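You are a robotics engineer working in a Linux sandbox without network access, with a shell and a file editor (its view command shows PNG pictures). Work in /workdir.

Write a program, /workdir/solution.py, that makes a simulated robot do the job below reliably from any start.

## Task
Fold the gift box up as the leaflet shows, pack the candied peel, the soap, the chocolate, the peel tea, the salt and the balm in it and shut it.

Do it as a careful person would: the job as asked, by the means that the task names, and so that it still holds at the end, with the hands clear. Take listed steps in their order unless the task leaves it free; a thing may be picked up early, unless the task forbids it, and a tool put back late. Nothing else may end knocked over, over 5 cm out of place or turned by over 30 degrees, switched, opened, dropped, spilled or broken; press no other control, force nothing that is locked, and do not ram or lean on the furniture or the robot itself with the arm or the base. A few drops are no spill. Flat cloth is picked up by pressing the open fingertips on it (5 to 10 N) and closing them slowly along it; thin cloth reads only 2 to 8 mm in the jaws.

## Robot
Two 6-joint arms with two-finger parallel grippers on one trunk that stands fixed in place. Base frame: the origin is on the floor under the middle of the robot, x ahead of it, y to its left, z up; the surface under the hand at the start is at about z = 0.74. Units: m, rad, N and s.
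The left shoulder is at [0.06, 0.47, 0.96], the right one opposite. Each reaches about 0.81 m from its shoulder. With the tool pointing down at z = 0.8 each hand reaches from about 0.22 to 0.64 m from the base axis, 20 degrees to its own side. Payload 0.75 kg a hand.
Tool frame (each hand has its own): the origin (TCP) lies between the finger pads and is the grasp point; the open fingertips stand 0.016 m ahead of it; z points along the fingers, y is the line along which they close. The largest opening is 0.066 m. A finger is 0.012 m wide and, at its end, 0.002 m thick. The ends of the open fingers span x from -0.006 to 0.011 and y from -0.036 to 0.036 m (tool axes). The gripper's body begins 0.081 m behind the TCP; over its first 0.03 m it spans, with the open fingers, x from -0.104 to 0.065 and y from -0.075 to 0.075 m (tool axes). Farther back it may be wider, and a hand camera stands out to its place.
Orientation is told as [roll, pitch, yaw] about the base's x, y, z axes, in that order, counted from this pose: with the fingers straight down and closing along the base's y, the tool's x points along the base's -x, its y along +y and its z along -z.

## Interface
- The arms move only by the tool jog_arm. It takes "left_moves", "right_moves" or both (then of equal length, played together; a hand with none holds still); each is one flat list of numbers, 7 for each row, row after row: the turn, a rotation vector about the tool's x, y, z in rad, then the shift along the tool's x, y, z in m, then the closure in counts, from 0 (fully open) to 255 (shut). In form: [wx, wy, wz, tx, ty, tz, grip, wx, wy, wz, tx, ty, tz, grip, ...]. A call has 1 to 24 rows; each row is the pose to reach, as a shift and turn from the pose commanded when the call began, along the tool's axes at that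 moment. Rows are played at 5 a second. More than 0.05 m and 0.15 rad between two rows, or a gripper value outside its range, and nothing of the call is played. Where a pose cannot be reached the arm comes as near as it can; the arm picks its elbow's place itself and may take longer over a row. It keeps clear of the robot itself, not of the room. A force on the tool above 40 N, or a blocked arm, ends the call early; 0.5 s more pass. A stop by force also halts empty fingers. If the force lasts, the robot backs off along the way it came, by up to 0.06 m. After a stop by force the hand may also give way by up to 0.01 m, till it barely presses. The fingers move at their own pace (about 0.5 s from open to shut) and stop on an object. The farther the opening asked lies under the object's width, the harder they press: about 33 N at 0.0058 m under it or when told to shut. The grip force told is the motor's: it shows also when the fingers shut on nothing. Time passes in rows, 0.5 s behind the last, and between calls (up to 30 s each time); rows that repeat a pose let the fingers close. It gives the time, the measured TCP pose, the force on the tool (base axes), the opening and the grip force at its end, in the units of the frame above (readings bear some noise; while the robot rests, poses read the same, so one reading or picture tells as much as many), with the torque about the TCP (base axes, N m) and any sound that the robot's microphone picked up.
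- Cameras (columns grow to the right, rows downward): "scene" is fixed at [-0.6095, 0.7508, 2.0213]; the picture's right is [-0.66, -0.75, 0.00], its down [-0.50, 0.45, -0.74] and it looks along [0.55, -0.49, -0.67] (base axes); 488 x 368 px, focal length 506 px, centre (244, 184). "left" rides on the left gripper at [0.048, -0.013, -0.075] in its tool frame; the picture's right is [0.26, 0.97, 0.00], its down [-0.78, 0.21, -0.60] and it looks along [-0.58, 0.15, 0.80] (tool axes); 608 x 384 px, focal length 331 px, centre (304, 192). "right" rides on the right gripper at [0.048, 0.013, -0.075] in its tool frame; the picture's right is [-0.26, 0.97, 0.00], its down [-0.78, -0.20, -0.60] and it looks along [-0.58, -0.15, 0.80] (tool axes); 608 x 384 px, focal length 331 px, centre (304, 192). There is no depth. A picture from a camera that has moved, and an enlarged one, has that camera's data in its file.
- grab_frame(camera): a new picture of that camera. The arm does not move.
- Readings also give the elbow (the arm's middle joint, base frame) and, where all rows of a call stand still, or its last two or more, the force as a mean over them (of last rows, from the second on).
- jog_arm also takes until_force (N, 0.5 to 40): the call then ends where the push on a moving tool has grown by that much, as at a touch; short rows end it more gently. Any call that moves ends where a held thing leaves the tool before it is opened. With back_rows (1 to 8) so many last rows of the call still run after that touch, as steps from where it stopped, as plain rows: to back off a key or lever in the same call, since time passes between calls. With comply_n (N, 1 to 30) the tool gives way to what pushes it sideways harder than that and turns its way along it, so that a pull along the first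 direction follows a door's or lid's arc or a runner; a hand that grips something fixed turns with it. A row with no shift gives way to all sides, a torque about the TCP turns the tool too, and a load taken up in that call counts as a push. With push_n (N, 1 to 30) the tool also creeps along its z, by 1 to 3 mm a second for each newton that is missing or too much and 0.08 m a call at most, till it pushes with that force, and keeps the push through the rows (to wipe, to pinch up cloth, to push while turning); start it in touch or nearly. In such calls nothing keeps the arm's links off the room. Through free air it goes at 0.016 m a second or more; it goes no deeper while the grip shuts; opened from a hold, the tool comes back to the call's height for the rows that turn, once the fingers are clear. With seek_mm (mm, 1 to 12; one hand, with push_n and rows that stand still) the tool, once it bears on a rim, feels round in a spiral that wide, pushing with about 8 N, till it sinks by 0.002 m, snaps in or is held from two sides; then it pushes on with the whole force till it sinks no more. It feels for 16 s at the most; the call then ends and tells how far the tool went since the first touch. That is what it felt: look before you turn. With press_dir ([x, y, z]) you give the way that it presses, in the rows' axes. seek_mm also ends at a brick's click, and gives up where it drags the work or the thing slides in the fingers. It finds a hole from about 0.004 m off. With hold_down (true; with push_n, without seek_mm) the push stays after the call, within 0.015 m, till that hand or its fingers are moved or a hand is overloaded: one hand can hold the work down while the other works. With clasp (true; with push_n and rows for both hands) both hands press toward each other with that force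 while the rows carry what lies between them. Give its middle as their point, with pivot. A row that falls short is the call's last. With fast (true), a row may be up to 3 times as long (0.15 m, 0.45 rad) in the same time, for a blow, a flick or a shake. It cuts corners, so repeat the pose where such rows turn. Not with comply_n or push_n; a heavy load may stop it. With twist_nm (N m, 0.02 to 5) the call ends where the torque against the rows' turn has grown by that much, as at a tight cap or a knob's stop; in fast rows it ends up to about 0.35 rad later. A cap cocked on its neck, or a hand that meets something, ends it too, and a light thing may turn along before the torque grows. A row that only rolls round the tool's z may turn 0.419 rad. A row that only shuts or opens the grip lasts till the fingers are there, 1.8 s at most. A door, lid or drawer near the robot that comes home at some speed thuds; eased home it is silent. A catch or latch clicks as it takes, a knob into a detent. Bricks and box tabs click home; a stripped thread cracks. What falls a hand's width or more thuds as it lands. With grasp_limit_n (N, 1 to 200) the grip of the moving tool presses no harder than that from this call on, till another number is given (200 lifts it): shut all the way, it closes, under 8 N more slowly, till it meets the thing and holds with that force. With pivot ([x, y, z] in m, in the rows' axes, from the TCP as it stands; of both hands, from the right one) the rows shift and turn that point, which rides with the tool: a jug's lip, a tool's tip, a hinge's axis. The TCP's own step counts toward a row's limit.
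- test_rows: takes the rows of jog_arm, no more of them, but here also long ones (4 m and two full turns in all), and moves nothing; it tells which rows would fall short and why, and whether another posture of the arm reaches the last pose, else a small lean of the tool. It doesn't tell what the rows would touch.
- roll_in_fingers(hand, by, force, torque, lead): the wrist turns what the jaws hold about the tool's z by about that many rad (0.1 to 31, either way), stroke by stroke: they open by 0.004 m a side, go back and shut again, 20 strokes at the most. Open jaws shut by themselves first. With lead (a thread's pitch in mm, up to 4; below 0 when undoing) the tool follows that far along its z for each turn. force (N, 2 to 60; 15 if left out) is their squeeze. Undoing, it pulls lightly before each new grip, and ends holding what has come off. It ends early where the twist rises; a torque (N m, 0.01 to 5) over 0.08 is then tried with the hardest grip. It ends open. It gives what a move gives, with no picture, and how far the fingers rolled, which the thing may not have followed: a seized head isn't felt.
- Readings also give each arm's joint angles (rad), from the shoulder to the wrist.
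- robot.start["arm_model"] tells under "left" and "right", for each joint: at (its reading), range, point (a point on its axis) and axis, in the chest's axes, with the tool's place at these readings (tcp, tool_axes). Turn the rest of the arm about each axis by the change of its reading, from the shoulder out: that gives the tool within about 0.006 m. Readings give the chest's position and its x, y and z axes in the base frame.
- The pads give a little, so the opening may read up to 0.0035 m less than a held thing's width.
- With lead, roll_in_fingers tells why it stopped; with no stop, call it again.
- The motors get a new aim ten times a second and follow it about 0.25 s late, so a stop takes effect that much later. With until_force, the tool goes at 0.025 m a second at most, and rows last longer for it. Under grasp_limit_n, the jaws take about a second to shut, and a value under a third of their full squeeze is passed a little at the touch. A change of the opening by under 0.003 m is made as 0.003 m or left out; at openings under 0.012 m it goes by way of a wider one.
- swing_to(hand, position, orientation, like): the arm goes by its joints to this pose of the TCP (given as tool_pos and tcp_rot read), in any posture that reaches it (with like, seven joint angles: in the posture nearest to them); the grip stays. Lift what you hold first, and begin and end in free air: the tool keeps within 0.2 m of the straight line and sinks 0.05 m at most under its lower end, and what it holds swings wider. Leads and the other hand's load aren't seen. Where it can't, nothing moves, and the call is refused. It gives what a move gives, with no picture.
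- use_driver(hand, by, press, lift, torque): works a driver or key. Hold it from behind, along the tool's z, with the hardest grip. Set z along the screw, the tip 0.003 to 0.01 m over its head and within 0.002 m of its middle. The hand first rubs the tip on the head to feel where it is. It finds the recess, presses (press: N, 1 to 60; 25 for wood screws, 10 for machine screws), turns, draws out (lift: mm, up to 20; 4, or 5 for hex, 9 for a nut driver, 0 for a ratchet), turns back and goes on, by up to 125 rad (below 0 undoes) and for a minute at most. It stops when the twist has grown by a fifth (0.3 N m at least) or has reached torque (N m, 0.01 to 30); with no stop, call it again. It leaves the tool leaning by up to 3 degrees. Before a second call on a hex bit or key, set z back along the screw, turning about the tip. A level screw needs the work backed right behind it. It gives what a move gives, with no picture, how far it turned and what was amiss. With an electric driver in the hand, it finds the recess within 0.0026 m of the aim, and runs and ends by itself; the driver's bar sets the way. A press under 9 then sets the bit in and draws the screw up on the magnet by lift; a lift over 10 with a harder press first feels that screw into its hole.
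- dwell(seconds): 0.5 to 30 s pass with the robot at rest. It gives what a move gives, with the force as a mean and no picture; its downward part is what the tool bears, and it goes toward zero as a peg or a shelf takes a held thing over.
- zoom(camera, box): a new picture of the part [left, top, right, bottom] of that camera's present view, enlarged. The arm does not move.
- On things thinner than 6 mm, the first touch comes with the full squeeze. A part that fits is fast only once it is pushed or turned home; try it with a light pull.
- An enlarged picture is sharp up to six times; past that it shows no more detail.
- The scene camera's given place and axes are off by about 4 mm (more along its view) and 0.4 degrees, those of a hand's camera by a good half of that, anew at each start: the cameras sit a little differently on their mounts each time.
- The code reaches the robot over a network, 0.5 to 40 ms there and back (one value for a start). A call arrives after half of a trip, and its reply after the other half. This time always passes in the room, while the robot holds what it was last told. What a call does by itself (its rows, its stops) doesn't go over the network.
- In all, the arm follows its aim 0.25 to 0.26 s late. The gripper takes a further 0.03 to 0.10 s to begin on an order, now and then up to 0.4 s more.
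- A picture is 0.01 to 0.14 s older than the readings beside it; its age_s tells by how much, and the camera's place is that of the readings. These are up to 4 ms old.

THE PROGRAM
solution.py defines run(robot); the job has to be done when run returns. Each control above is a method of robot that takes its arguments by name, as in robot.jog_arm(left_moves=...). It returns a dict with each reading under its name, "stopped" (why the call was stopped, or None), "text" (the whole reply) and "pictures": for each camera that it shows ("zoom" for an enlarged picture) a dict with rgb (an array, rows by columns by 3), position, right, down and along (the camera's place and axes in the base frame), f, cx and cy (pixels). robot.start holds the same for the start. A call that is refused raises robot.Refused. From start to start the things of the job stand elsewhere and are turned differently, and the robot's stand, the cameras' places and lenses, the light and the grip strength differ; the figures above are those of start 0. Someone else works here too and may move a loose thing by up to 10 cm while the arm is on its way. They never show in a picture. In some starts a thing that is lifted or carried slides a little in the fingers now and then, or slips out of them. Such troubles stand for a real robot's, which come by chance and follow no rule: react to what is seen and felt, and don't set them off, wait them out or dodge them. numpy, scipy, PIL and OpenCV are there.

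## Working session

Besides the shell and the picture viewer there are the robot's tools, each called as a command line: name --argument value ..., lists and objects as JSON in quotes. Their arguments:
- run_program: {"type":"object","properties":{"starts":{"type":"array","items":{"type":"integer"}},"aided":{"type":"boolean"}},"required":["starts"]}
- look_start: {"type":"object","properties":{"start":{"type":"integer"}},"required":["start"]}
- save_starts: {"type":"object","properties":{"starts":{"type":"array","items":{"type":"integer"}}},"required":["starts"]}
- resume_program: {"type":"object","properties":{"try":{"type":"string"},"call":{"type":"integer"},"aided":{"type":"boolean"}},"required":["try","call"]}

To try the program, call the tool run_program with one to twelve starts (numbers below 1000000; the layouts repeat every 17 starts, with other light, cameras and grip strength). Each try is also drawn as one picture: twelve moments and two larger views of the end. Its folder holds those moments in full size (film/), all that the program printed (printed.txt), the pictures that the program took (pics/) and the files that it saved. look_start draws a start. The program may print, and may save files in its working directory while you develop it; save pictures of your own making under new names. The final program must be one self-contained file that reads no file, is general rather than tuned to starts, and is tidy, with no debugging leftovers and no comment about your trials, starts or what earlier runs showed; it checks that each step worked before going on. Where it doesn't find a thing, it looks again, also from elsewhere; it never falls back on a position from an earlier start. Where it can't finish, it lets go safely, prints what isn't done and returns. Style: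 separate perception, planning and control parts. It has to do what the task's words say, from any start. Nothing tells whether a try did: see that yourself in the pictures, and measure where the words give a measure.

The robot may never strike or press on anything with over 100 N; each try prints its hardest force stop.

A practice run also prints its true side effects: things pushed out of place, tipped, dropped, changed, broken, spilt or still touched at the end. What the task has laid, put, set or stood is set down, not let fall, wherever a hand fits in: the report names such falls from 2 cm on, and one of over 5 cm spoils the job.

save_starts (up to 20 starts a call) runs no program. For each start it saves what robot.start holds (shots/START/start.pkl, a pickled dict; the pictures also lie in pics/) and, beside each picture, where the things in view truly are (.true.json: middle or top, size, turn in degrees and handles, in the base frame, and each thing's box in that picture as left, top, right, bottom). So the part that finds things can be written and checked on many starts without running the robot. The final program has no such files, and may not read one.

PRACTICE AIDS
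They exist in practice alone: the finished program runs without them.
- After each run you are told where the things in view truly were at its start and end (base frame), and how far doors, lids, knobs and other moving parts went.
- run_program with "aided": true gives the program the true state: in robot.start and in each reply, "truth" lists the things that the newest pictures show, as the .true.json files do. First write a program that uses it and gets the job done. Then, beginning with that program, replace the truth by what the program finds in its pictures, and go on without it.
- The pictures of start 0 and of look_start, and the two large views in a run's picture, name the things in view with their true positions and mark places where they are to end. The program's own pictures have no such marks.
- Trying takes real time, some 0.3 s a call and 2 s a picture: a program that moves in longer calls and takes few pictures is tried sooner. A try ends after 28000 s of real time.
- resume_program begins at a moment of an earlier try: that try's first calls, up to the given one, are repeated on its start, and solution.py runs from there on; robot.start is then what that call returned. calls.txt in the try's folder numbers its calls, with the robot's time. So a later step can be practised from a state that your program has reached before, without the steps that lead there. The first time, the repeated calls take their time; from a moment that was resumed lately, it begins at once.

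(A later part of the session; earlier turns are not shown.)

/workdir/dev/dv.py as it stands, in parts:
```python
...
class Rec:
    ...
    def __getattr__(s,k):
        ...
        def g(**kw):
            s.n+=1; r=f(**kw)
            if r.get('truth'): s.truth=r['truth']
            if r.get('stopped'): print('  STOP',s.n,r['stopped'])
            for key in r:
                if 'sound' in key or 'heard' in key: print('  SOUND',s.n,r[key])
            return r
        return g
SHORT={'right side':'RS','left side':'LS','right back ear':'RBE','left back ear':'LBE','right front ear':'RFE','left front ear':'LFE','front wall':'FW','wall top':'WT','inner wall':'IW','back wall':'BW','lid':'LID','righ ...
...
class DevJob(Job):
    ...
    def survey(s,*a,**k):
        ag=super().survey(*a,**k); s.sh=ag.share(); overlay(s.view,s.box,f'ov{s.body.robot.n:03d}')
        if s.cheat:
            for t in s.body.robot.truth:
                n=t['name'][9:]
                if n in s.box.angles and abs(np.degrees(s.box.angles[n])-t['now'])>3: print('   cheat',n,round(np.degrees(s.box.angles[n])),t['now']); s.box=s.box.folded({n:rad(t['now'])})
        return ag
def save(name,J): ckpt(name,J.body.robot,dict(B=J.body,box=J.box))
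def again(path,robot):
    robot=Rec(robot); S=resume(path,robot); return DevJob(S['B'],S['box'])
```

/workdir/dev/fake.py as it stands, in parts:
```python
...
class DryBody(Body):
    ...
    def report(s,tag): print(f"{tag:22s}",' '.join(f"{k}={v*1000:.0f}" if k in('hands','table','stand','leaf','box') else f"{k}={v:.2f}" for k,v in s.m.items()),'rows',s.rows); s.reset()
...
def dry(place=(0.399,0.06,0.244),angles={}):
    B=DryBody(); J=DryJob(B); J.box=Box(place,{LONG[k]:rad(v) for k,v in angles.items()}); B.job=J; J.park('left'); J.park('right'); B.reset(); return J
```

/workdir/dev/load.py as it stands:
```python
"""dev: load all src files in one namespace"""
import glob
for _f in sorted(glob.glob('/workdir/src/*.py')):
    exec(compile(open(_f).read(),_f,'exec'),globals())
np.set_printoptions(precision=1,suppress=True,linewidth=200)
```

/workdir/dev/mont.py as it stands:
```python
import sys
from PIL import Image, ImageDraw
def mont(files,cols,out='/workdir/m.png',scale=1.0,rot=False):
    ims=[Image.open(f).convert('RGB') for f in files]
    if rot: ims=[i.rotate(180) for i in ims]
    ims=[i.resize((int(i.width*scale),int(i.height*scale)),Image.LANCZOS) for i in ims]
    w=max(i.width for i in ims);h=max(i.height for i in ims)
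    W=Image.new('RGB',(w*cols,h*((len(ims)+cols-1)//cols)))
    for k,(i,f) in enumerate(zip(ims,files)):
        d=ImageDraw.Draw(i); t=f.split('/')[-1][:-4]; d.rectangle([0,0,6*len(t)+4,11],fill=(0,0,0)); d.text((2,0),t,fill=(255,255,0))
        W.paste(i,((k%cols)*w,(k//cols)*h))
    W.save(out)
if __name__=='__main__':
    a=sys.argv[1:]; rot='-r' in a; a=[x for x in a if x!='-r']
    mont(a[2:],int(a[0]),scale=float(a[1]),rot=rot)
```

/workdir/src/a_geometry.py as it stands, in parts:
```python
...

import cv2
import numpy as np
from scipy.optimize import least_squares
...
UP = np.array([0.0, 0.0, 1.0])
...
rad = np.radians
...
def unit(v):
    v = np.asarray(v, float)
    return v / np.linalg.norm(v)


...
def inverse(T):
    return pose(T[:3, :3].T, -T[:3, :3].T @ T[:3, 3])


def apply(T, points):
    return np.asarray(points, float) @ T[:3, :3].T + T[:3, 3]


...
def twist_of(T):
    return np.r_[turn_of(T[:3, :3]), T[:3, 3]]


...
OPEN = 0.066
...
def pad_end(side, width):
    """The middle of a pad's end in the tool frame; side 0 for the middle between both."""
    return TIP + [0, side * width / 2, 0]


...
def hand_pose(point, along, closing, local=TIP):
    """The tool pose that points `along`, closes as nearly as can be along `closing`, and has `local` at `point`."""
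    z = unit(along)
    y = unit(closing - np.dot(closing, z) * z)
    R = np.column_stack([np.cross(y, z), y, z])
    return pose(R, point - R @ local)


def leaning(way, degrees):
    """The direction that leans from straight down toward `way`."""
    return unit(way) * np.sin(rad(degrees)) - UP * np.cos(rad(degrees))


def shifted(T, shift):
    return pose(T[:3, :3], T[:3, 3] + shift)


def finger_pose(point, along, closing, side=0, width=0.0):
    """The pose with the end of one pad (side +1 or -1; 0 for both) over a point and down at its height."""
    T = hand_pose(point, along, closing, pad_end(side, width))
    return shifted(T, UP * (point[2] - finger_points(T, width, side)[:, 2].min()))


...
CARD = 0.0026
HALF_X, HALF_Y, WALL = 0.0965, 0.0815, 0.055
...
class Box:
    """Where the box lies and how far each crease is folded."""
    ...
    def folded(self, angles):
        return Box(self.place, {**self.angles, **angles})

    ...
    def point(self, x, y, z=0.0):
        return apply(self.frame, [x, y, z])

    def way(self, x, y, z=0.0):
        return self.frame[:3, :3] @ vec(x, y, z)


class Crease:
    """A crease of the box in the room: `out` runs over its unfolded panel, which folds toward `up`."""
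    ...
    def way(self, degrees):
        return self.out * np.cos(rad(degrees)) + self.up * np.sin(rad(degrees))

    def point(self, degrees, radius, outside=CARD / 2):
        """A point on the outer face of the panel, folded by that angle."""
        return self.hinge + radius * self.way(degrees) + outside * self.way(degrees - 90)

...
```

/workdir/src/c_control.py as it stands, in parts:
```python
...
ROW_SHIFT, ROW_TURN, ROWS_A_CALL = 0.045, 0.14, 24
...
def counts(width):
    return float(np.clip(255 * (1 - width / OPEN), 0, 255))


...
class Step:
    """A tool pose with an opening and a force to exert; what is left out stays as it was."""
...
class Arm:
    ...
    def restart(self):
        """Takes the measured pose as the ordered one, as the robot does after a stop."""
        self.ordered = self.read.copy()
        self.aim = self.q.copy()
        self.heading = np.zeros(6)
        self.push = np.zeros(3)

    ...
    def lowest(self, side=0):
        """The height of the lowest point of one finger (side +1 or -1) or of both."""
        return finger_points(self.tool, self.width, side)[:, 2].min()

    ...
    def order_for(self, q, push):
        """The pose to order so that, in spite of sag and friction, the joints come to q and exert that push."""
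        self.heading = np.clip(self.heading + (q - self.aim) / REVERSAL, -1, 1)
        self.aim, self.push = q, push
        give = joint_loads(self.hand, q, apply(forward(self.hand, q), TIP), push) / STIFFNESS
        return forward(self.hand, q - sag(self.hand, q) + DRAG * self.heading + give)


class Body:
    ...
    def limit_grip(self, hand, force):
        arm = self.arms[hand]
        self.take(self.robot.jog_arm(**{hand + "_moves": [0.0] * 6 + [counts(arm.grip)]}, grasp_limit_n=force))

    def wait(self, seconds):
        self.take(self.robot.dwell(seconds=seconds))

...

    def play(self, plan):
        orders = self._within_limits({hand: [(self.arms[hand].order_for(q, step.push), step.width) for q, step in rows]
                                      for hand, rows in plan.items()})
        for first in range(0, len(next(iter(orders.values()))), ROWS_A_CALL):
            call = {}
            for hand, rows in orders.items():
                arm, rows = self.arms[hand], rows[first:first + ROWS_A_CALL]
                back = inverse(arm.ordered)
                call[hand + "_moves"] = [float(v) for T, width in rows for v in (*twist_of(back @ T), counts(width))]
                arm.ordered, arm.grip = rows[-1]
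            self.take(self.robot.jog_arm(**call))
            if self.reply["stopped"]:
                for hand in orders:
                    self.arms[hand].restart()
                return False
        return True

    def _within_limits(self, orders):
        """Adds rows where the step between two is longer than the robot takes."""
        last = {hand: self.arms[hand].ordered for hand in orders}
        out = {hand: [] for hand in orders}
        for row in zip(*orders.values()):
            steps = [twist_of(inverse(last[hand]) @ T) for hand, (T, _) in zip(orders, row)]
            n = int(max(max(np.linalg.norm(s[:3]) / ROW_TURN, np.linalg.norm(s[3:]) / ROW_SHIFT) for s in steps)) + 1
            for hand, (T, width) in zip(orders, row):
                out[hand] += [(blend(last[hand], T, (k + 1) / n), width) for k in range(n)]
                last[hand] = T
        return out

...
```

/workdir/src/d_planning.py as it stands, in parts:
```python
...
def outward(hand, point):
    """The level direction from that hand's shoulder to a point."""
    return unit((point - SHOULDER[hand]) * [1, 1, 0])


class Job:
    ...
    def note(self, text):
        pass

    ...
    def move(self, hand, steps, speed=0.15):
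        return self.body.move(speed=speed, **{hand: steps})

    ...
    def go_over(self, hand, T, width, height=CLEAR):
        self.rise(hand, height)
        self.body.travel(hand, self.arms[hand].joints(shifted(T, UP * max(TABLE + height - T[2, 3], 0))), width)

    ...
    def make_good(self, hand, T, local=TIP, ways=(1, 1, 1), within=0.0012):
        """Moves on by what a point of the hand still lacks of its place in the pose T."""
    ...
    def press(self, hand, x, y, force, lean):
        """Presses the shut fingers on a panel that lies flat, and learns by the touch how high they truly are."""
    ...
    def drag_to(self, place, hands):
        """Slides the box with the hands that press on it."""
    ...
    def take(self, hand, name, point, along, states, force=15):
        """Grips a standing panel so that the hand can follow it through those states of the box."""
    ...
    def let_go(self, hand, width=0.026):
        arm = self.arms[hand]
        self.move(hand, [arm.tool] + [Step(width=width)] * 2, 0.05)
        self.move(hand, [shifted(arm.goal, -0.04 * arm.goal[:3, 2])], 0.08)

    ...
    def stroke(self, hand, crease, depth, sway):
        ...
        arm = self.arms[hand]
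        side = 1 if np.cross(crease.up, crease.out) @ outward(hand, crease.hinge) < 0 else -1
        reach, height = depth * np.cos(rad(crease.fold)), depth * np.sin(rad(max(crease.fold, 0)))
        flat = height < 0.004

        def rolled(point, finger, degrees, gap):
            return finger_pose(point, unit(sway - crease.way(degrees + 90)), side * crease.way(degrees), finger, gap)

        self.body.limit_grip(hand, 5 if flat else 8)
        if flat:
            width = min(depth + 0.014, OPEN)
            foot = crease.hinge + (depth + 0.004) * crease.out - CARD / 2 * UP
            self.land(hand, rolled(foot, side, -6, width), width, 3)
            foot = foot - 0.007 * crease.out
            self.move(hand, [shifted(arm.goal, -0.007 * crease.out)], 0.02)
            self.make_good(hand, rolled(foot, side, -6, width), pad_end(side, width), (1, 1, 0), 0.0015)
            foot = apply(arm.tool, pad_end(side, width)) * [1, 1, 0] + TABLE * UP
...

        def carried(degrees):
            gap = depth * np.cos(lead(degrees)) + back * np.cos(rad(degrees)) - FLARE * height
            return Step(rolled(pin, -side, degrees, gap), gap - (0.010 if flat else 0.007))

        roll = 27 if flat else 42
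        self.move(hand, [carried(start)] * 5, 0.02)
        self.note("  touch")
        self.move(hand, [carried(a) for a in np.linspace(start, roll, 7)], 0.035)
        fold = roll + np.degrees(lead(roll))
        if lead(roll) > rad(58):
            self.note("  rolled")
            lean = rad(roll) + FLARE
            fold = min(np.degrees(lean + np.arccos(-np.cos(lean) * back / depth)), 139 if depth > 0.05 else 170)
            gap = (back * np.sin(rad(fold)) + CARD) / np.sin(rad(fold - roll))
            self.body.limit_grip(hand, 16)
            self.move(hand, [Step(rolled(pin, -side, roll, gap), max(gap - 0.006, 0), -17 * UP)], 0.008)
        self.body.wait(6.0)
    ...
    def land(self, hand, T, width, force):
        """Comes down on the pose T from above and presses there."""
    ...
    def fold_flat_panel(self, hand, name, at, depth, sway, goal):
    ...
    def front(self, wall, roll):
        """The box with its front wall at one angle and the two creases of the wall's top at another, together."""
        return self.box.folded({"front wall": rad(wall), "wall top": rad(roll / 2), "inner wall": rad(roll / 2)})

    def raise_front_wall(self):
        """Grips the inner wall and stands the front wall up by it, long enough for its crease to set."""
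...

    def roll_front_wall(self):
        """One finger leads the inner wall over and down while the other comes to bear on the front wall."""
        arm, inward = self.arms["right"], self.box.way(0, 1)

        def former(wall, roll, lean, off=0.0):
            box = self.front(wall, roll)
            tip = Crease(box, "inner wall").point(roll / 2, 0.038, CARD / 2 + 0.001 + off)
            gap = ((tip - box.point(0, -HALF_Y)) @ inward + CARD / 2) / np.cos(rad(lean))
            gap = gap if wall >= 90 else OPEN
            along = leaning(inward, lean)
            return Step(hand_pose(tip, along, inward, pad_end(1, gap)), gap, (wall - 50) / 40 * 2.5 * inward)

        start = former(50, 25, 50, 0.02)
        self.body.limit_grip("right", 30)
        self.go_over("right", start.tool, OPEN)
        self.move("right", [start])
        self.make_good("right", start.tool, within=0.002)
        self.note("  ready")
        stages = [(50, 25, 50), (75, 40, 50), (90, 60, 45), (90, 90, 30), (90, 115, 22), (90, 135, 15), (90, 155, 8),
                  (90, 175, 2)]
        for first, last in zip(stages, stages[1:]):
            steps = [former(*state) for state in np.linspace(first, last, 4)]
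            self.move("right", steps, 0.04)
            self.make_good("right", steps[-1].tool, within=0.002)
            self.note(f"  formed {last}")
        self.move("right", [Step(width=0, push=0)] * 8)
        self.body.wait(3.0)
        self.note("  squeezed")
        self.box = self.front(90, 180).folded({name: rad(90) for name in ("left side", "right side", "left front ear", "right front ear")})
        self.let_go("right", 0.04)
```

```bash
cd /workdir && head -16 runs/027_start11/printed.txt | cut -c1-150; ls runs/027_start11/pics/*.png | head -8; python3 dev/mont.py 2 1.0 $(ls runs/027_start11/pics/*.png | head -4)
```

```text
[421]   level -1.6 rise 0.69: w=65.7 sq=0 F=16 e=[-0.1 -0.1  0.1] | box [0.379, 0.201, 0.742] y1 t0 RS=79 LS=80 RBE=75 LBE=76 RFE=75 LFE=75
[423]   touch: w=65.1 sq=5 F=15 e=[-0.1  0.3 -0.2] | box [0.379, 0.201, 0.742] y1 t0 RS=79 LS=80 RBE=75 LBE=76 RFE=75 LFE=75
[426]   held 30 back 7.7 grip 54.8: w=54.8 sq=0 F=12 e=[-0.6  4.9 -3.1] | box [0.379, 0.201, 0.742] y1 t0 RS=79 LS=80 RBE=75 LBE=76 RFE=75 LFE=75
[432] wall top 14: (377.5,200.5,0.6) RS=80 LS=80 RBE=75 LBE=75 RFE=75 LFE=75 sh=0.95 | box [0.378, 0.203, 0.742] y1 t0 RS=79 LS=80 RBE=75 LBE=76 RFE=7
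[448]   level -1.6 rise 0.66: w=65.5 sq=0 F=16 e=[-0.3  0.   0.1] | box [0.378, 0.207, 0.742] y1 t0 RS=79 LS=80 RBE=75 LBE=76 RFE=75 LFE=75
[450]   touch: w=65.3 sq=7 F=11 e=[0.1 0.4 0.1] | box [0.378, 0.207, 0.742] y1 t0 RS=79 LS=80 RBE=75 LBE=76 RFE=75 LFE=75
[453]   held 30 back 7.5 grip 54.6: w=53.6 sq=0 F=9 e=[-0.6  4.6 -3.1] | box [0.379, 0.207, 0.742] y0 t0 RS=79 LS=80 RBE=75 LBE=76 RFE=75 LFE=75
[459] wall top 14: (378.1,207.3,0.0) RS=80 LS=80 RBE=75 LBE=75 RFE=75 LFE=75 WT=1 sh=0.96 | box [0.379, 0.21, 0.742] y0 t0 RS=79 LS=80 RBE=75 LBE=76 R
[475]   level -1.9 rise 0.34: w=65.1 sq=0 F=15 e=[-0.1 -0.4 -0.4] | box [0.38, 0.218, 0.742] y0 t0 RS=79 LS=80 RBE=75 LBE=76 RFE=75 LFE=75
[477]   touch: w=64.5 sq=6 F=13 e=[-0.2  0.4 -0.2] | box [0.38, 0.218, 0.742] y0 t0 RS=79 LS=80 RBE=75 LBE=76 RFE=75 LFE=75
[480]   held 30 back 7.1 grip 54.2: w=53.8 sq=0 F=12 e=[-0.5  3.1 -3. ] | box [0.38, 0.219, 0.742] y0 t0 RS=79 LS=80 RBE=75 LBE=76 RFE=75 LFE=75
[486] wall top 13: (379.3,219.0,0.1) RS=80 LS=80 RBE=75 LBE=75 RFE=75 LFE=75 WT=1 sh=0.95 | box [0.379, 0.221, 0.742] y0 t0 RS=79 LS=80 RBE=75 LBE=76 
[500]   level -1.9 rise 0.51: w=65.5 sq=0 F=15 e=[-0.1  0.1 -0.4] | box [0.38, 0.227, 0.741] y0 t0 RS=79 LS=80 RBE=75 LBE=76 RFE=75 LFE=75
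[502]   touch: w=65.1 sq=6 F=15 e=[-0.2  0.  -0.2] | box [0.38, 0.227, 0.742] y0 t0 RS=79 LS=80 RBE=75 LBE=76 RFE=75 LFE=75
[505]   held 30 back 7.5 grip 54.6: w=53.6 sq=0 F=10 e=[-0.4  4.6 -3.1] | box [0.38, 0.227, 0.742] y0 t0 RS=79 LS=80 RBE=75 LBE=76 RFE=75 LFE=75
[511] wall top 14: (379.7,226.3,-0.1) RS=80 LS=80 RBE=75 LBE=75 RFE=75 LFE=75 WT=1 sh=0.94 | box [0.38, 0.229, 0.742] y0 t0 RS=79 LS=80 RBE=75 LBE=76 
runs/027_start11/pics/470_left.png
runs/027_start11/pics/472_left.png
runs/027_start11/pics/475_left.png
runs/027_start11/pics/481_left.png
runs/027_start11/pics/498_left.png
runs/027_start11/pics/500_left.png
runs/027_start11/pics/503_left.png
runs/027_start11/pics/509_left.png
```

View /workdir/m.png

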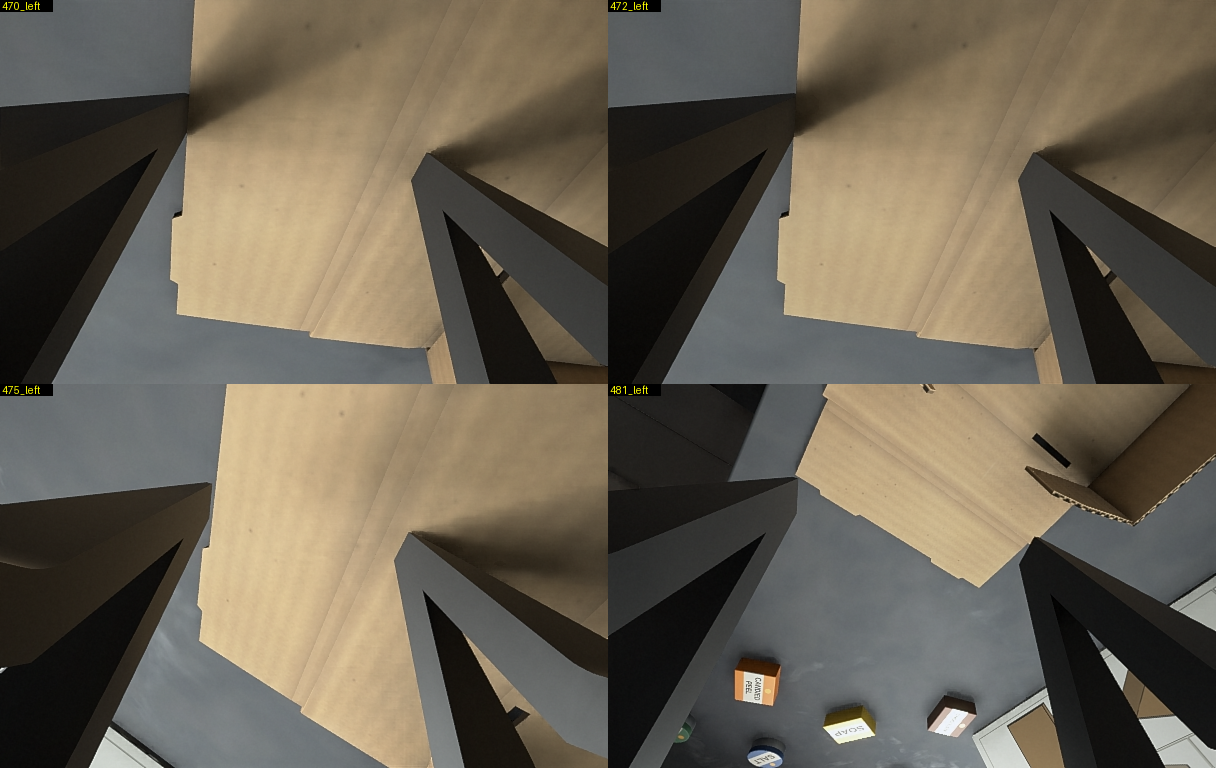

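```bash
cd /workdir && cat > dev/x_lift.py <<'EOF'
from dv import *
def ang(J,names):
    r=J.body.robot; r.grab_frame(camera='left'); d={t['name'][9:]:t.get('now') for t in r.truth}
    return sum(d.get(n,np.nan) for n in names)
def trial(J,name,names,at,depth,limit,step,push,sway=np.zeros(3),hand='left',top=7):
    self=J; arm=J.arms[hand]; crease=Crease(J.box,name,at)
    side = 1 if np.cross(crease.up, crease.out) @ outward(hand, crease.hinge) < 0 else -1
    def rolled(point, finger, degrees, gap):
        return finger_pose(point, unit(sway - crease.way(degrees + 90)), side * crease.way(degrees), finger, gap)
    self.body.limit_grip(hand, limit)
    width = min(depth + 0.014, OPEN)
    foot = crease.hinge + (depth + 0.004) * crease.out - CARD / 2 * UP
    self.land(hand, rolled(foot, side, -6, width), width, 3)
    foot = foot - 0.007 * crease.out
    self.move(hand, [shifted(arm.goal, -0.007 * crease.out)], 0.02)
    self.make_good(hand, rolled(foot, side, -6, width), pad_end(side, width), (1, 1, 0), 0.0015)
    foot = apply(arm.tool, pad_end(side, width)) * [1, 1, 0] + TABLE * UP
    self.move(hand, [Step(rolled(foot, side, -5, width), push=-push * UP)], 0.02)
    level = arm.lowest(side); log=[]
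    for degrees in np.arange(-3.0, 1.5, 0.35):
        self.move(hand, [rolled(foot, side, degrees, width)], 0.02)
        log.append(f"{(arm.lowest(side)-level)*1000:.1f}/{(arm.lowest(-side)-level)*1000:.1f}")
        if arm.lowest(side) > max(level + 0.0003, arm.lowest(-side) - 0.0033): break
    print(f'{SHORT[name]} lim {limit} step {step} push {push} level {(level-TABLE)*1000:.1f}',' '.join(log))
    start, back = degrees, arm.width - depth
    pin = apply(arm.tool, pad_end(-side, arm.width)) * [1, 1, 0] + (TABLE + CARD) * UP
    def carried(degrees):
        gap = depth + back * np.cos(rad(degrees))
        return Step(rolled(pin, -side, degrees, gap), gap - 0.010)
    self.move(hand, [carried(start)] * 5, 0.02)
    log=[f"w{arm.width*1000:.1f} s{arm.squeeze:.0f}"]
    for lo,hi in ((0,1.5),(1.5,3),(3,5),(5,top)):
        self.move(hand,[carried(start+a) for a in np.linspace(lo,hi,int((hi-lo)/step)+2)[1:]],0.05)
        log.append(f"| z{(arm.lowest(side)-level)*1000:.1f}/{(arm.lowest(-side)-level)*1000:.1f} w{arm.width*1000:.1f} s{arm.squeeze:.0f} a{ang(J,names):.1f}")
    print('    ',' '.join(log))
    self.move(hand, [Step(rolled(pin, -side, 6, OPEN), OPEN, -10 * UP)], 0.02)
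    self.move(hand, [Step(arm.tool, push=0), shifted(rolled(pin, -side, 6, OPEN), 0.01 * UP)],0.06)
    x, y, _ = apply(inverse(self.box.frame), crease.hinge)
    self.survey(hand, 0.5 * x, y - 0.03)
EOF
cat > solution.py <<'EOF'
import sys; sys.path.insert(0,'/workdir/dev')
from x_lift import *
def run(robot):
    J=again('026_start11/ears',robot)
    for lim,step,push in ((5,0.4,15),(8,0.4,15),(12,0.4,17),(8,1.5,15),(8,0.4,10)):
        trial(J,'wall top',('wall top','inner wall'),0,0.058,lim,step,push)
EOF
```

```text
(no output)
```

resume_program --try "026_start11" --call 399 --aided true

```text
start 11: the program ran to its end; ended at 756 s after 151 calls; force stops 0; side effects: none; picture: runs/028_start11/film.png
truly, at the start (base frame, m): gift box middle [0.399, 0.06, 0.741], turned 14.0 degrees; candied peel middle [0.353, -0.23, 0.749], turned -71.0 degrees; gift box inside top [0.398, 0.061, 0.743], turned 14.0 degrees; soap middle [0.479, -0.242, 0.749], turned -123.0 degrees; chocolate middle [0.572, -0.156, 0.748], turned -77.0 degrees; peel tea middle [0.299, -0.372, 0.749], turned -97.0 degrees; salt middle [0.419, -0.365, 0.749], turned -114.0 degrees; balm middle [0.607, -0.331, 0.748], turned -76.0 degrees; gift box left side middle [0.278, 0.029, 0.741], turned to 0.0 degrees (shut 90.0, open 0.0); gift box left front ear middle [0.305, -0.075, 0.741], turned to -0.0 degrees (shut 90.0, open 0.0); gift box left back ear middle [0.252, 0.133, 0.741], turned to 0.0 degrees (shut 90.0, open 0.0); gift box front wall middle [0.426, -0.046, 0.741], turned to -0.0 degrees (shut 90.0, open 0.0); gift box wall top middle [0.433, -0.076, 0.741], turned to -0.0 degrees (shut 90.0, open 0.0); gift box back wall middle [0.372, 0.166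, 0.741], turned to -0.0 degrees (shut 90.0, open 0.0); gift box inner wall middle [0.441, -0.106, 0.741], turned to -0.0 degrees (shut 90.0, open 0.0); gift box left lid wing middle [0.236, 0.242, 0.741], turned to 0.0 degrees (shut 90.0, open 0.0)
truly, at the end (base frame, m): gift box middle [0.38, 0.234, 0.742], turned 2.0 degrees; candied peel middle [0.353, -0.23, 0.749], turned -71.0 degrees; gift box inside top [0.38, 0.235, 0.743], turned 2.0 degrees; soap middle [0.479, -0.242, 0.749], turned -123.0 degrees; chocolate middle [0.572, -0.156, 0.748], turned -77.0 degrees; peel tea middle [0.299, -0.372, 0.749], turned -97.0 degrees; salt middle [0.419, -0.365, 0.749], turned -114.0 degrees; gift box left front ear middle [0.309, 0.146, 0.773], turned to 75.0 degrees (shut 90.0, open 0.0); gift box front wall middle [0.383, 0.124, 0.742], turned to -0.0 degrees (shut 90.0, open 0.0); gift box wall top middle [0.384, 0.094, 0.742], turned to 0.7 degrees (shut 90.0, open 0.0); gift box right front ear middle [0.456, 0.15, 0.774], turned to 75.0 degrees (shut 90.0, open 0.0); gift box inner wall middle [0.385, 0.063, 0.742], turned to 0.8 degrees (shut 90.0, open 0.0); gift box left side middle [0.279, 0.231, 0.769], turned to 80.3 degrees (shut 90.0, open 0.0); gift box right side middle [0.482, 0.237, 0.769], turned to 79.0 degrees (shut 90.0, open 0.0); gift box left back ear middle [0.305, 0.317, 0.773], turned to 75.7 degrees (shut 90.0, open 0.0); gift box right back ear middle [0.451, 0.322, 0.774], turned to 75.1 degrees (shut 90.0, open 0.0)
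truly, parts that move: gift box left side turns from 90 (shut) to 0 (open) degrees: 0 at the start, 0 to 80.4 on the way, 80.3 at the end; gift box left front ear turns from 90 (shut) to 0 (open) degrees: -0 at the start, -0 to 75 on the way, 75 at the end; gift box left back ear turns from 90 (shut) to 0 (open) degrees: 0 at the start, 0 to 75.7 on the way, 75.7 at the end; gift box front wall turns from 90 (shut) to 0 (open) degrees: -0 at the start, -1 to 0.2 on the way, -0 at the end; gift box wall top turns from 90 (shut) to 0 (open) degrees: -0 at the start, -0 to 5.6 on the way, 0.7 at the end; gift box back wall turns from 90 (shut) to 0 (open) degrees: -0 at the start, -0 to 0.2 on the way, 0 at the end; gift box inner wall turns from 90 (shut) to 0 (open) degrees: -0 at the start, -0.1 to 5.1 on the way, 0.8 at the end; gift box left lid wing turns from 90 (shut) to 0 (open) degrees: 0 at the start, 0 to 0 on the way, 0 at the end
WT lim 5 step 0.4 push 15 level -0.8 0.1/3.8 0.1/3.4 0.0/3.1 0.9/3.2
     w64.7 s5 | z2.1/3.1 w64.7 s4 a1.7 | z4.1/3.2 w64.7 s5 a3.5 | z6.4/3.1 w64.5 s4 a6.0 | z8.6/3.0 w64.5 s4 a8.1
WT lim 8 step 0.4 push 15 level -0.8 0.1/3.7 0.1/3.5 0.3/3.2
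     w64.7 s6 | z2.3/3.1 w64.7 s6 a3.3 | z3.8/3.1 w64.7 s7 a4.8 | z5.6/2.7 w64.5 s6 a6.8 | z8.4/3.0 w64.5 s7 a9.4
WT lim 12 step 0.4 push 17 level -0.8 0.2/3.2 0.2/3.3 0.8/3.2
     w65.3 s11 | z2.5/3.3 w65.3 s11 a3.1 | z4.2/3.1 w65.1 s11 a4.9 | z6.4/3.2 w65.1 s10 a7.1 | z8.7/3.2 w65.1 s10 a9.3
WT lim 8 step 1.5 push 15 level -0.7 -0.1/3.2 -0.1/3.0 0.5/3.0
     w64.5 s7 | z2.4/3.1 w64.5 s7 a3.1 | z3.7/2.9 w64.5 s7 a4.6 | z6.4/3.1 w64.5 s6 a7.2 | z8.7/2.9 w64.3 s7 a9.6
WT lim 8 step 0.4 push 10 level -0.5 -0.2/3.2 -0.1/2.8 0.6/2.9
     w61.9 s6 | z2.0/3.0 w61.9 s7 a2.3 | z3.4/2.7 w61.7 s6 a3.9 | z5.5/2.9 w61.7 s6 a6.0 | z7.6/2.7 w61.7 s7 a8.2
```

```bash
cd /workdir && python3 - <<'EOF'
p='src/d_planning.py'; s=open(p).read()
s=s.replace("self.body.limit_grip(hand, 5 if flat else 8)","self.body.limit_grip(hand, 8)")
s=s.replace("foot = crease.hinge + (depth + 0.004) * crease.out","foot = crease.hinge + (depth + 0.006) * crease.out")
s=s.replace("""        self.move(hand, [carried(a) for a in np.linspace(start, roll, 7)], 0.035)
""","""        rolls = np.r_[np.arange(start, 4, 0.5 if flat else 1), np.linspace(4, roll, 17)]
        self.move(hand, [carried(a) for a in rolls], 0.035)
""")
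open(p,'w').write(s)
EOF
cat > solution.py <<'EOF'
import sys; sys.path.insert(0,'/workdir/dev')
from dv import *
def run(robot):
    J=again('026_start11/ears',robot); J.cheat=False; J.verbose=False
    Z=np.zeros(3)
    J.fold_flat_panel('left','wall top',0.0,0.058,Z,28); save('iw',J)
    J.press('left',0,0.04,16,35); J.drag_to(vec(0.37,0.045,J.box.place[2]),['left']); J.note('drag')
    J.survey('right',0,-0.1,'wall top'); J.note('seen'); save('held',J)
    J.watch='right'; J.verbose=True
    J.raise_front_wall(); J.survey('right',0,-0.1); J.note('raise'); save('raised',J)
    J.roll_front_wall(); J.survey('right',0,-0.05); J.note('roll'); save('rolled',J)
EOF
```

```text
(no output)
```

resume_program --try "026_start11" --call 399 --aided true

```text
start 11: the program ran to its end; ended at 944 s after 229 calls; force stops 0; side effects: none; picture: runs/029_start11/film.png
truly, at the start (base frame, m): gift box middle [0.399, 0.06, 0.741], turned 14.0 degrees; candied peel middle [0.353, -0.23, 0.749], turned -71.0 degrees; gift box inside top [0.398, 0.061, 0.743], turned 14.0 degrees; soap middle [0.479, -0.242, 0.749], turned -123.0 degrees; chocolate middle [0.572, -0.156, 0.748], turned -77.0 degrees; peel tea middle [0.299, -0.372, 0.749], turned -97.0 degrees; salt middle [0.419, -0.365, 0.749], turned -114.0 degrees; balm middle [0.607, -0.331, 0.748], turned -76.0 degrees; gift box left side middle [0.278, 0.029, 0.741], turned to 0.0 degrees (shut 90.0, open 0.0); gift box left front ear middle [0.305, -0.075, 0.741], turned to -0.0 degrees (shut 90.0, open 0.0); gift box left back ear middle [0.252, 0.133, 0.741], turned to 0.0 degrees (shut 90.0, open 0.0); gift box front wall middle [0.426, -0.046, 0.741], turned to -0.0 degrees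 (shut 90.0, open 0.0); gift box wall top middle [0.433, -0.076, 0.741], turned to -0.0 degrees (shut 90.0, open 0.0); gift box back wall middle [0.372, 0.166, 0.741], turned to -0.0 degrees (shut 90.0, open 0.0); gift box inner wall middle [0.441, -0.106, 0.741], turned to -0.0 degrees (shut 90.0, open 0.0); gift box left lid wing middle [0.236, 0.242, 0.741], turned to 0.0 degrees (shut 90.0, open 0.0)
truly, at the end (base frame, m): gift box middle [0.371, 0.042, 0.742], turned 1.0 degrees; candied peel middle [0.353, -0.23, 0.749], turned -71.0 degrees; gift box inside top [0.371, 0.044, 0.743], turned 1.0 degrees; soap middle [0.479, -0.242, 0.749], turned -123.0 degrees; chocolate middle [0.572, -0.156, 0.748], turned -77.0 degrees; salt middle [0.419, -0.365, 0.749], turned -114.0 degrees; balm middle [0.607, -0.331, 0.748], turned -76.0 degrees; gift box back wall middle [0.368, 0.152, 0.742], turned to -0.0 degrees (shut 90.0, open 0.0); gift box right back ear middle [0.443, 0.13, 0.774], turned to 75.1 degrees (shut 90.0, open 0.0); gift box left back ear middle [0.296, 0.126, 0.773], turned to 75.6 degrees (shut 90.0, open 0.0); gift box right side middle [0.472, 0.045, 0.769], turned to 79.1 degrees (shut 90.0, open 0.0); gift box left side middle [0.27, 0.04, 0.769], turned to 80.5 degrees (shut 90.0, open 0.0); gift box inner wall middle [0.373, -0.049, 0.803], turned to 72.5 degrees (shut 90.0, open 0.0); gift box wall top middle [0.373, -0.073, 0.788], turned to 31.7 degrees (shut 90.0, open 0.0); gift box front wall middle [0.373, -0.056, 0.763], turned to 52.0 degrees (shut 90.0, open 0.0); gift box right front ear middle [0.446, -0.04, 0.774], turned to 79.1 degrees (shut 90.0, open 0.0)
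truly, parts that move: gift box left side turns from 90 (shut) to 0 (open) degrees: 0 at the start, 0 to 80.5 on the way, 80.5 at the end; gift box left front ear turns from 90 (shut) to 0 (open) degrees: -0 at the start, -0 to 101 on the way, 80.2 at the end; gift box left back ear turns from 90 (shut) to 0 (open) degrees: 0 at the start, 0 to 75.7 on the way, 75.6 at the end; gift box front wall turns from 90 (shut) to 0 (open) degrees: -0 at the start, -2.1 to 92.7 on the way, 52 at the end; gift box wall top turns from 90 (shut) to 0 (open) degrees: -0 at the start, -0 to 59.1 on the way, 31.7 at the end; gift box back wall turns from 90 (shut) to 0 (open) degrees: -0 at the start, -0.6 to 0.2 on the way, -0 at the end; gift box inner wall turns from 90 (shut) to 0 (open) degrees: -0 at the start, -1.3 to 123.9 on the way, 72.5 at the end; gift box left lid wing turns from 90 (shut) to 0 (open) degrees: 0 at the start, 0 to 0 on the way, 0 at the end
y-3 t0 RS=79 LS=80 RBE=75 LBE=76 RFE=75 LFE=75 FW=-1 WT=9 IW=27
CKPT iw 546
[556] drag: (370.0,45.0,-3.5) RS=80 LS=80 RBE=75 LBE=75 RFE=76 LFE=75 WT=32 sh=0.97 | box [0.37, 0.045, 0.741] y0 t0 RS=78 LS=80 RBE=75 LBE=76 RFE=75 LFE=75
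[559] seen: (369.7,41.6,-0.1) RS=80 LS=80 RBE=75 LBE=75 RFE=76 LFE=75 WT=35 sh=0.99 | box [0.37, 0.045, 0.741] y0 t0 RS=78 LS=80 RBE=75 LBE=76 RFE=75 LFE=75
CKPT held 559
[566]   gripped: w=2.9 sq=20 F=9 e=[ 0.4  0.3 -0.7] | box [0.37, 0.045, 0.741] y0 t0 RS=78 LS=80 RBE=75 LBE=76 LFE=75 WT=9 IW=26
[573]   raised: w=2.7 sq=20 F=4 e=[ 9.5 -7.7  2.1] | box [0.37, 0.045, 0.741] y0 t0 RS=74 LS=76 RBE=75 LBE=76 LFE=88 FW=84 WT=10 IW=16
[579] raise: (370.0,37.3,-0.1) RS=79 LS=80 RBE=75 LBE=75 RFE=76 LFE=75 FW=50 WT=13 IW=12 sh=0.85 | box [0.37, 0.045, 0.741] y0 t0 RS=74 LS=76 RBE=75 LBE=76 RFE=79 FW=47 WT=9 IW=21
CKPT raised 579
[585]   ready: w=65.9 sq=0 F=9 e=[ 1.4 -1.7 -1. ] | box [0.37, 0.045, 0.741] y0 t0 RS=74 LS=76 RBE=75 LBE=76 RFE=79 FW=47 WT=9 IW=21
[587]   formed (75, 40, 50): w=65.9 sq=0 F=9 e=[-0.3  0.3  0.6] | box [0.37, 0.045, 0.741] y0 t0 RS=74 RBE=75 LBE=76 RFE=82 LFE=83 FW=69 WT=15 IW=32
[589]   formed (90, 60, 45): w=50.6 sq=0 F=9 e=[0.  1.3 1.1] | box [0.37, 0.045, 0.741] y0 t0 RS=74 RBE=75 LBE=76 RFE=92 LFE=90 FW=87 WT=20 IW=41
[595]   formed (90, 90, 30): w=51.2 sq=4 F=12 e=[ 2.8 17.4 20.7] | box [0.37, 0.045, 0.741] y0 t0 RS=77 RBE=75 LBE=76 RFE=97 LFE=95 FW=88 WT=20 IW=68
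[601]   formed (90, 115, 22): w=46.2 sq=2 F=23 e=[ 6.  19.1 32. ] | box [0.37, 0.045, 0.741] y0 t0 RS=81 RBE=75 LBE=76 RFE=93 LFE=93 FW=91 WT=14 IW=93
[607]   formed (90, 135, 15): w=37.0 sq=4 F=17 e=[ 9.2 18.7 28.8] | box [0.37, 0.045, 0.741] y0 t0 RS=83 RBE=75 LBE=76 RFE=89 LFE=89 FW=89 WT=27 IW=104
  STOP 608 stopped in row 3 (right hand): the held thing left the tool; the commanded pose is now the measured one
[613]   formed (90, 155, 8): w=26.2 sq=4 F=14 e=[ 7.6 13.5 23.5] | box [0.372, 0.048, 0.741] y1 t0 RS=85 RBE=75 LBE=76 RFE=90 LFE=90 FW=89 WT=26 IW=113
[619]   formed (90, 175, 2): w=14.5 sq=5 F=13 e=[ 5.9 25.3 37.7] | box [0.371, 0.046, 0.742] y1 t0 RS=87 RBE=75 LBE=76 RFE=90 LFE=90 FW=90 WT=44 IW=122
[622]   squeezed: w=9.0 sq=17 F=10 e=[ 5.4 21.6 35.2] | box [0.37, 0.044, 0.742] y1 t0 RS=88 RBE=75 LBE=76 RFE=90 LFE=90 FW=90 WT=59 IW=120
[628] roll: (378.6,43.4,2.4) RS=90 LS=90 RBE=75 LBE=75 RFE=90 LFE=90 FW=90 WT=90 IW=90 sh=0.28 | box [0.371, 0.042, 0.742] y1 t0 RS=79 LS=80 RBE=75 LBE=76 RFE=79 FW=52 WT=32 IW=72
CKPT rolled 628
```

```bash
cd /workdir && ls runs/029_start11/pics/*right.png | tail -12 | tr '\n' ' '; python3 dev/mont.py 3 0.8 $(ls runs/029_start11/pics/*right.png | tail -9)
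```

```text
runs/029_start11/pics/629_right.png runs/029_start11/pics/635_right.png runs/029_start11/pics/641_right.png runs/029_start11/pics/644_right.png runs/029_start11/pics/646_right.png runs/029_start11/pics/652_right.png runs/029_start11/pics/658_right.png runs/029_start11/pics/664_right.png runs/029_start11/pics/670_right.png runs/029_start11/pics/676_right.png runs/029_start11/pics/679_right.png runs/029_start11/pics/685_right.png 
```

View /workdir/m.png

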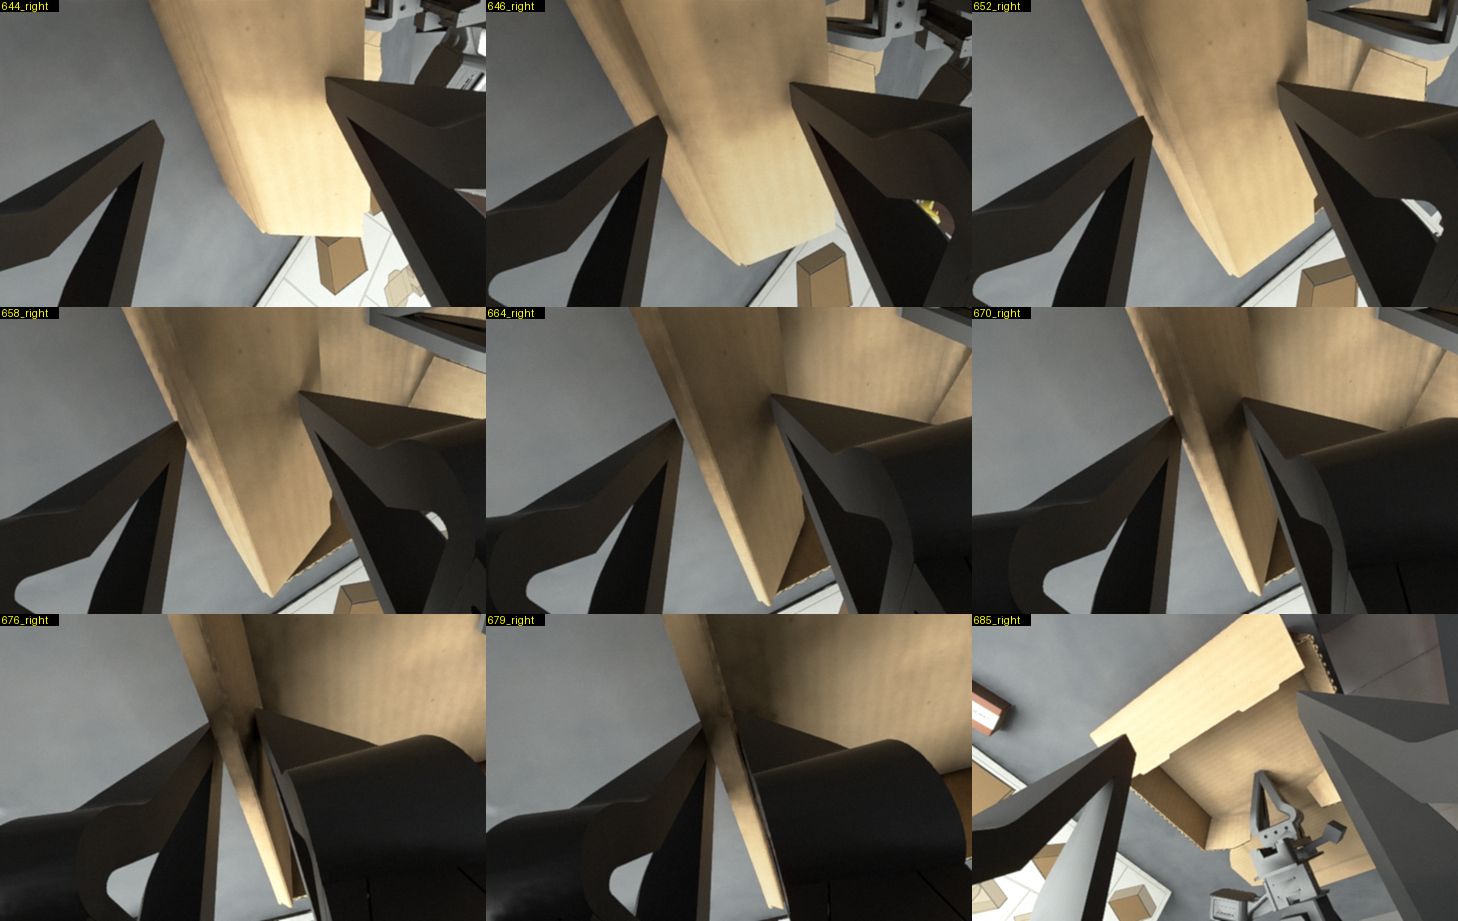

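```bash
cd /workdir && python3 - <<'EOF'
p='src/d_planning.py'; s=open(p).read()
i=s.index("    def roll_front_wall(self):")
s=s[:i]+'''    def roll_front_wall(self):
        """One finger draws the inner wall over and down while the other comes to bear on the front wall."""
        arm, inward = self.arms["right"], self.box.way(0, 1)

        def former(wall, roll, radius, clear, off=0.0):
            inner = Crease(self.front(wall, roll), "inner wall").point(roll / 2, radius, CARD / 2 + off)
            outer = self.box.point(0, -HALF_Y - CARD / 2 - clear, 0.016)
            lean = np.clip(np.degrees(np.arctan2((inner - outer) @ UP, (inner - outer) @ inward)), -5, 50)
            gap = OPEN if lean == 50 else min(np.linalg.norm(inner - outer), OPEN)
            return Step(hand_pose(inner, leaning(inward, lean), inward, pad_end(1, gap)), gap,
                        np.interp(wall, (50, 90), (0, 2.5)) * inward)

        start = former(47, 30, 0.024, 0.01, 0.015)
        self.body.limit_grip("right", 30)
        self.go_over("right", start.tool, OPEN)
        self.move("right", [start])
        self.make_good("right", start.tool, within=0.002)
        self.note("  ready")
        stages = [(47, 30, 0.024, 0.01), (75, 42, 0.025, 0.01), (90, 60, 0.027, 0.01), (90, 90, 0.031, 0.006),
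                  (90, 115, 0.033, 0.002), (90, 135, 0.035, 0), (90, 155, 0.037, 0), (90, 170, 0.039, 0), (90, 180, 0.042, 0)]
        for first, last in zip(stages, stages[1:]):
            self.move("right", [former(*state) for state in np.linspace(first, last, 8)], 0.04)
            self.note(f"  formed {last}")
        self.move("right", [Step(width=0, push=-5 * UP)] * 8)
        self.body.wait(3.0)
        self.note("  squeezed")
        self.box = self.front(90, 180).folded({name: rad(90) for name in ("left side", "right side", "left front ear", "right front ear")})
        self.move("right", [Step(push=0)])
        self.let_go("right", 0.04)
'''
open(p,'w').write(s)
p='src/c_control.py'; s=open(p).read()
i=s.index("    def play(self, plan):"); j=s.index("    def _within_limits")
s=s[:i]+'''    def play(self, plan):
        """Plays the rows; it goes on where a held thing only left the fingers, and tells whether all were played."""
        orders = {hand: [(self.arms[hand].order_for(q, step.push), step.width) for q, step in rows]
                  for hand, rows in plan.items()}
        while any(orders.values()):
            orders, call, done = self._within_limits(orders), {}, ROWS_A_CALL
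            for hand, rows in orders.items():
                arm, rows = self.arms[hand], rows[:ROWS_A_CALL]
                back = inverse(arm.ordered)
                call[hand + "_moves"] = [float(v) for T, width in rows for v in (*twist_of(back @ T), counts(width))]
                arm.ordered, arm.grip = rows[-1]
            self.take(self.robot.jog_arm(**call))
            if self.reply["stopped"]:
                slip = re.search(r"row (\\d+).*left the tool", self.reply["stopped"])
                for hand in orders:
                    self.arms[hand].ordered = self.arms[hand].read.copy()
                    if not slip:
                        self.arms[hand].restart()
                if not slip:
                    return False
                done = max(int(slip[1]) - 1, 1)
            orders = {hand: rows[done:] for hand, rows in orders.items()}
        return True

'''+s[j:]
open(p,'w').write(s)
p='src/a_geometry.py'; s=open(p).read()
s=s.replace("import cv2\n","import re\n\nimport cv2\n",1)
open(p,'w').write(s)
p='dev/dv.py'; s=open(p).read()
s=s.replace("""            for key in r:
                if 'sound' in key or 'heard' in key: print('  SOUND',s.n,r[key])
""","""            for line in r.get('text','').split('\\n'):
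                if re.search('click|thud|sound|heard|crack|microph',line): print('  SOUND',s.n,line[:200],[k for k in r if not k.startswith(('left','right'))])
""")
open(p,'w').write(s)
EOF
cat > solution.py <<'EOF'
import sys; sys.path.insert(0,'/workdir/dev')
from dv import *
def run(robot):
    J=again('029_start11/raised',robot); J.watch='right'
    J.box=Box([0.3697,0.0416,0],J.box.angles)
    J.roll_front_wall(); J.survey('right',0,-0.05); J.note('roll'); save('rolled',J)
EOF
cat > dev/t2.py <<'EOF'
import sys; sys.path.insert(0,'/workdir/dev')
from fake import *
J=dry((0.37,0.045,0.0),dict(LS=79,RS=79,LBE=75,RBE=75,LFE=75,RFE=75,WT=32)); J.note=lambda t:None
J.press('left',0,0.04,15,35); J.body.report('press')
J.roll_front_wall(); J.body.report('roll')
EOF
python3 dev/t2.py
```

```text
press                  hands=441 table=40 stand=120 leaf=156 box=8 bend=1.64 q1=0.66 q5=0.35 q4=0.50 q3=1.16 rows 32
roll                   hands=28 table=47 stand=105 leaf=162 box=16 bend=0.80 q1=0.94 q5=0.99 q4=0.52 q3=1.59 rows 141
```

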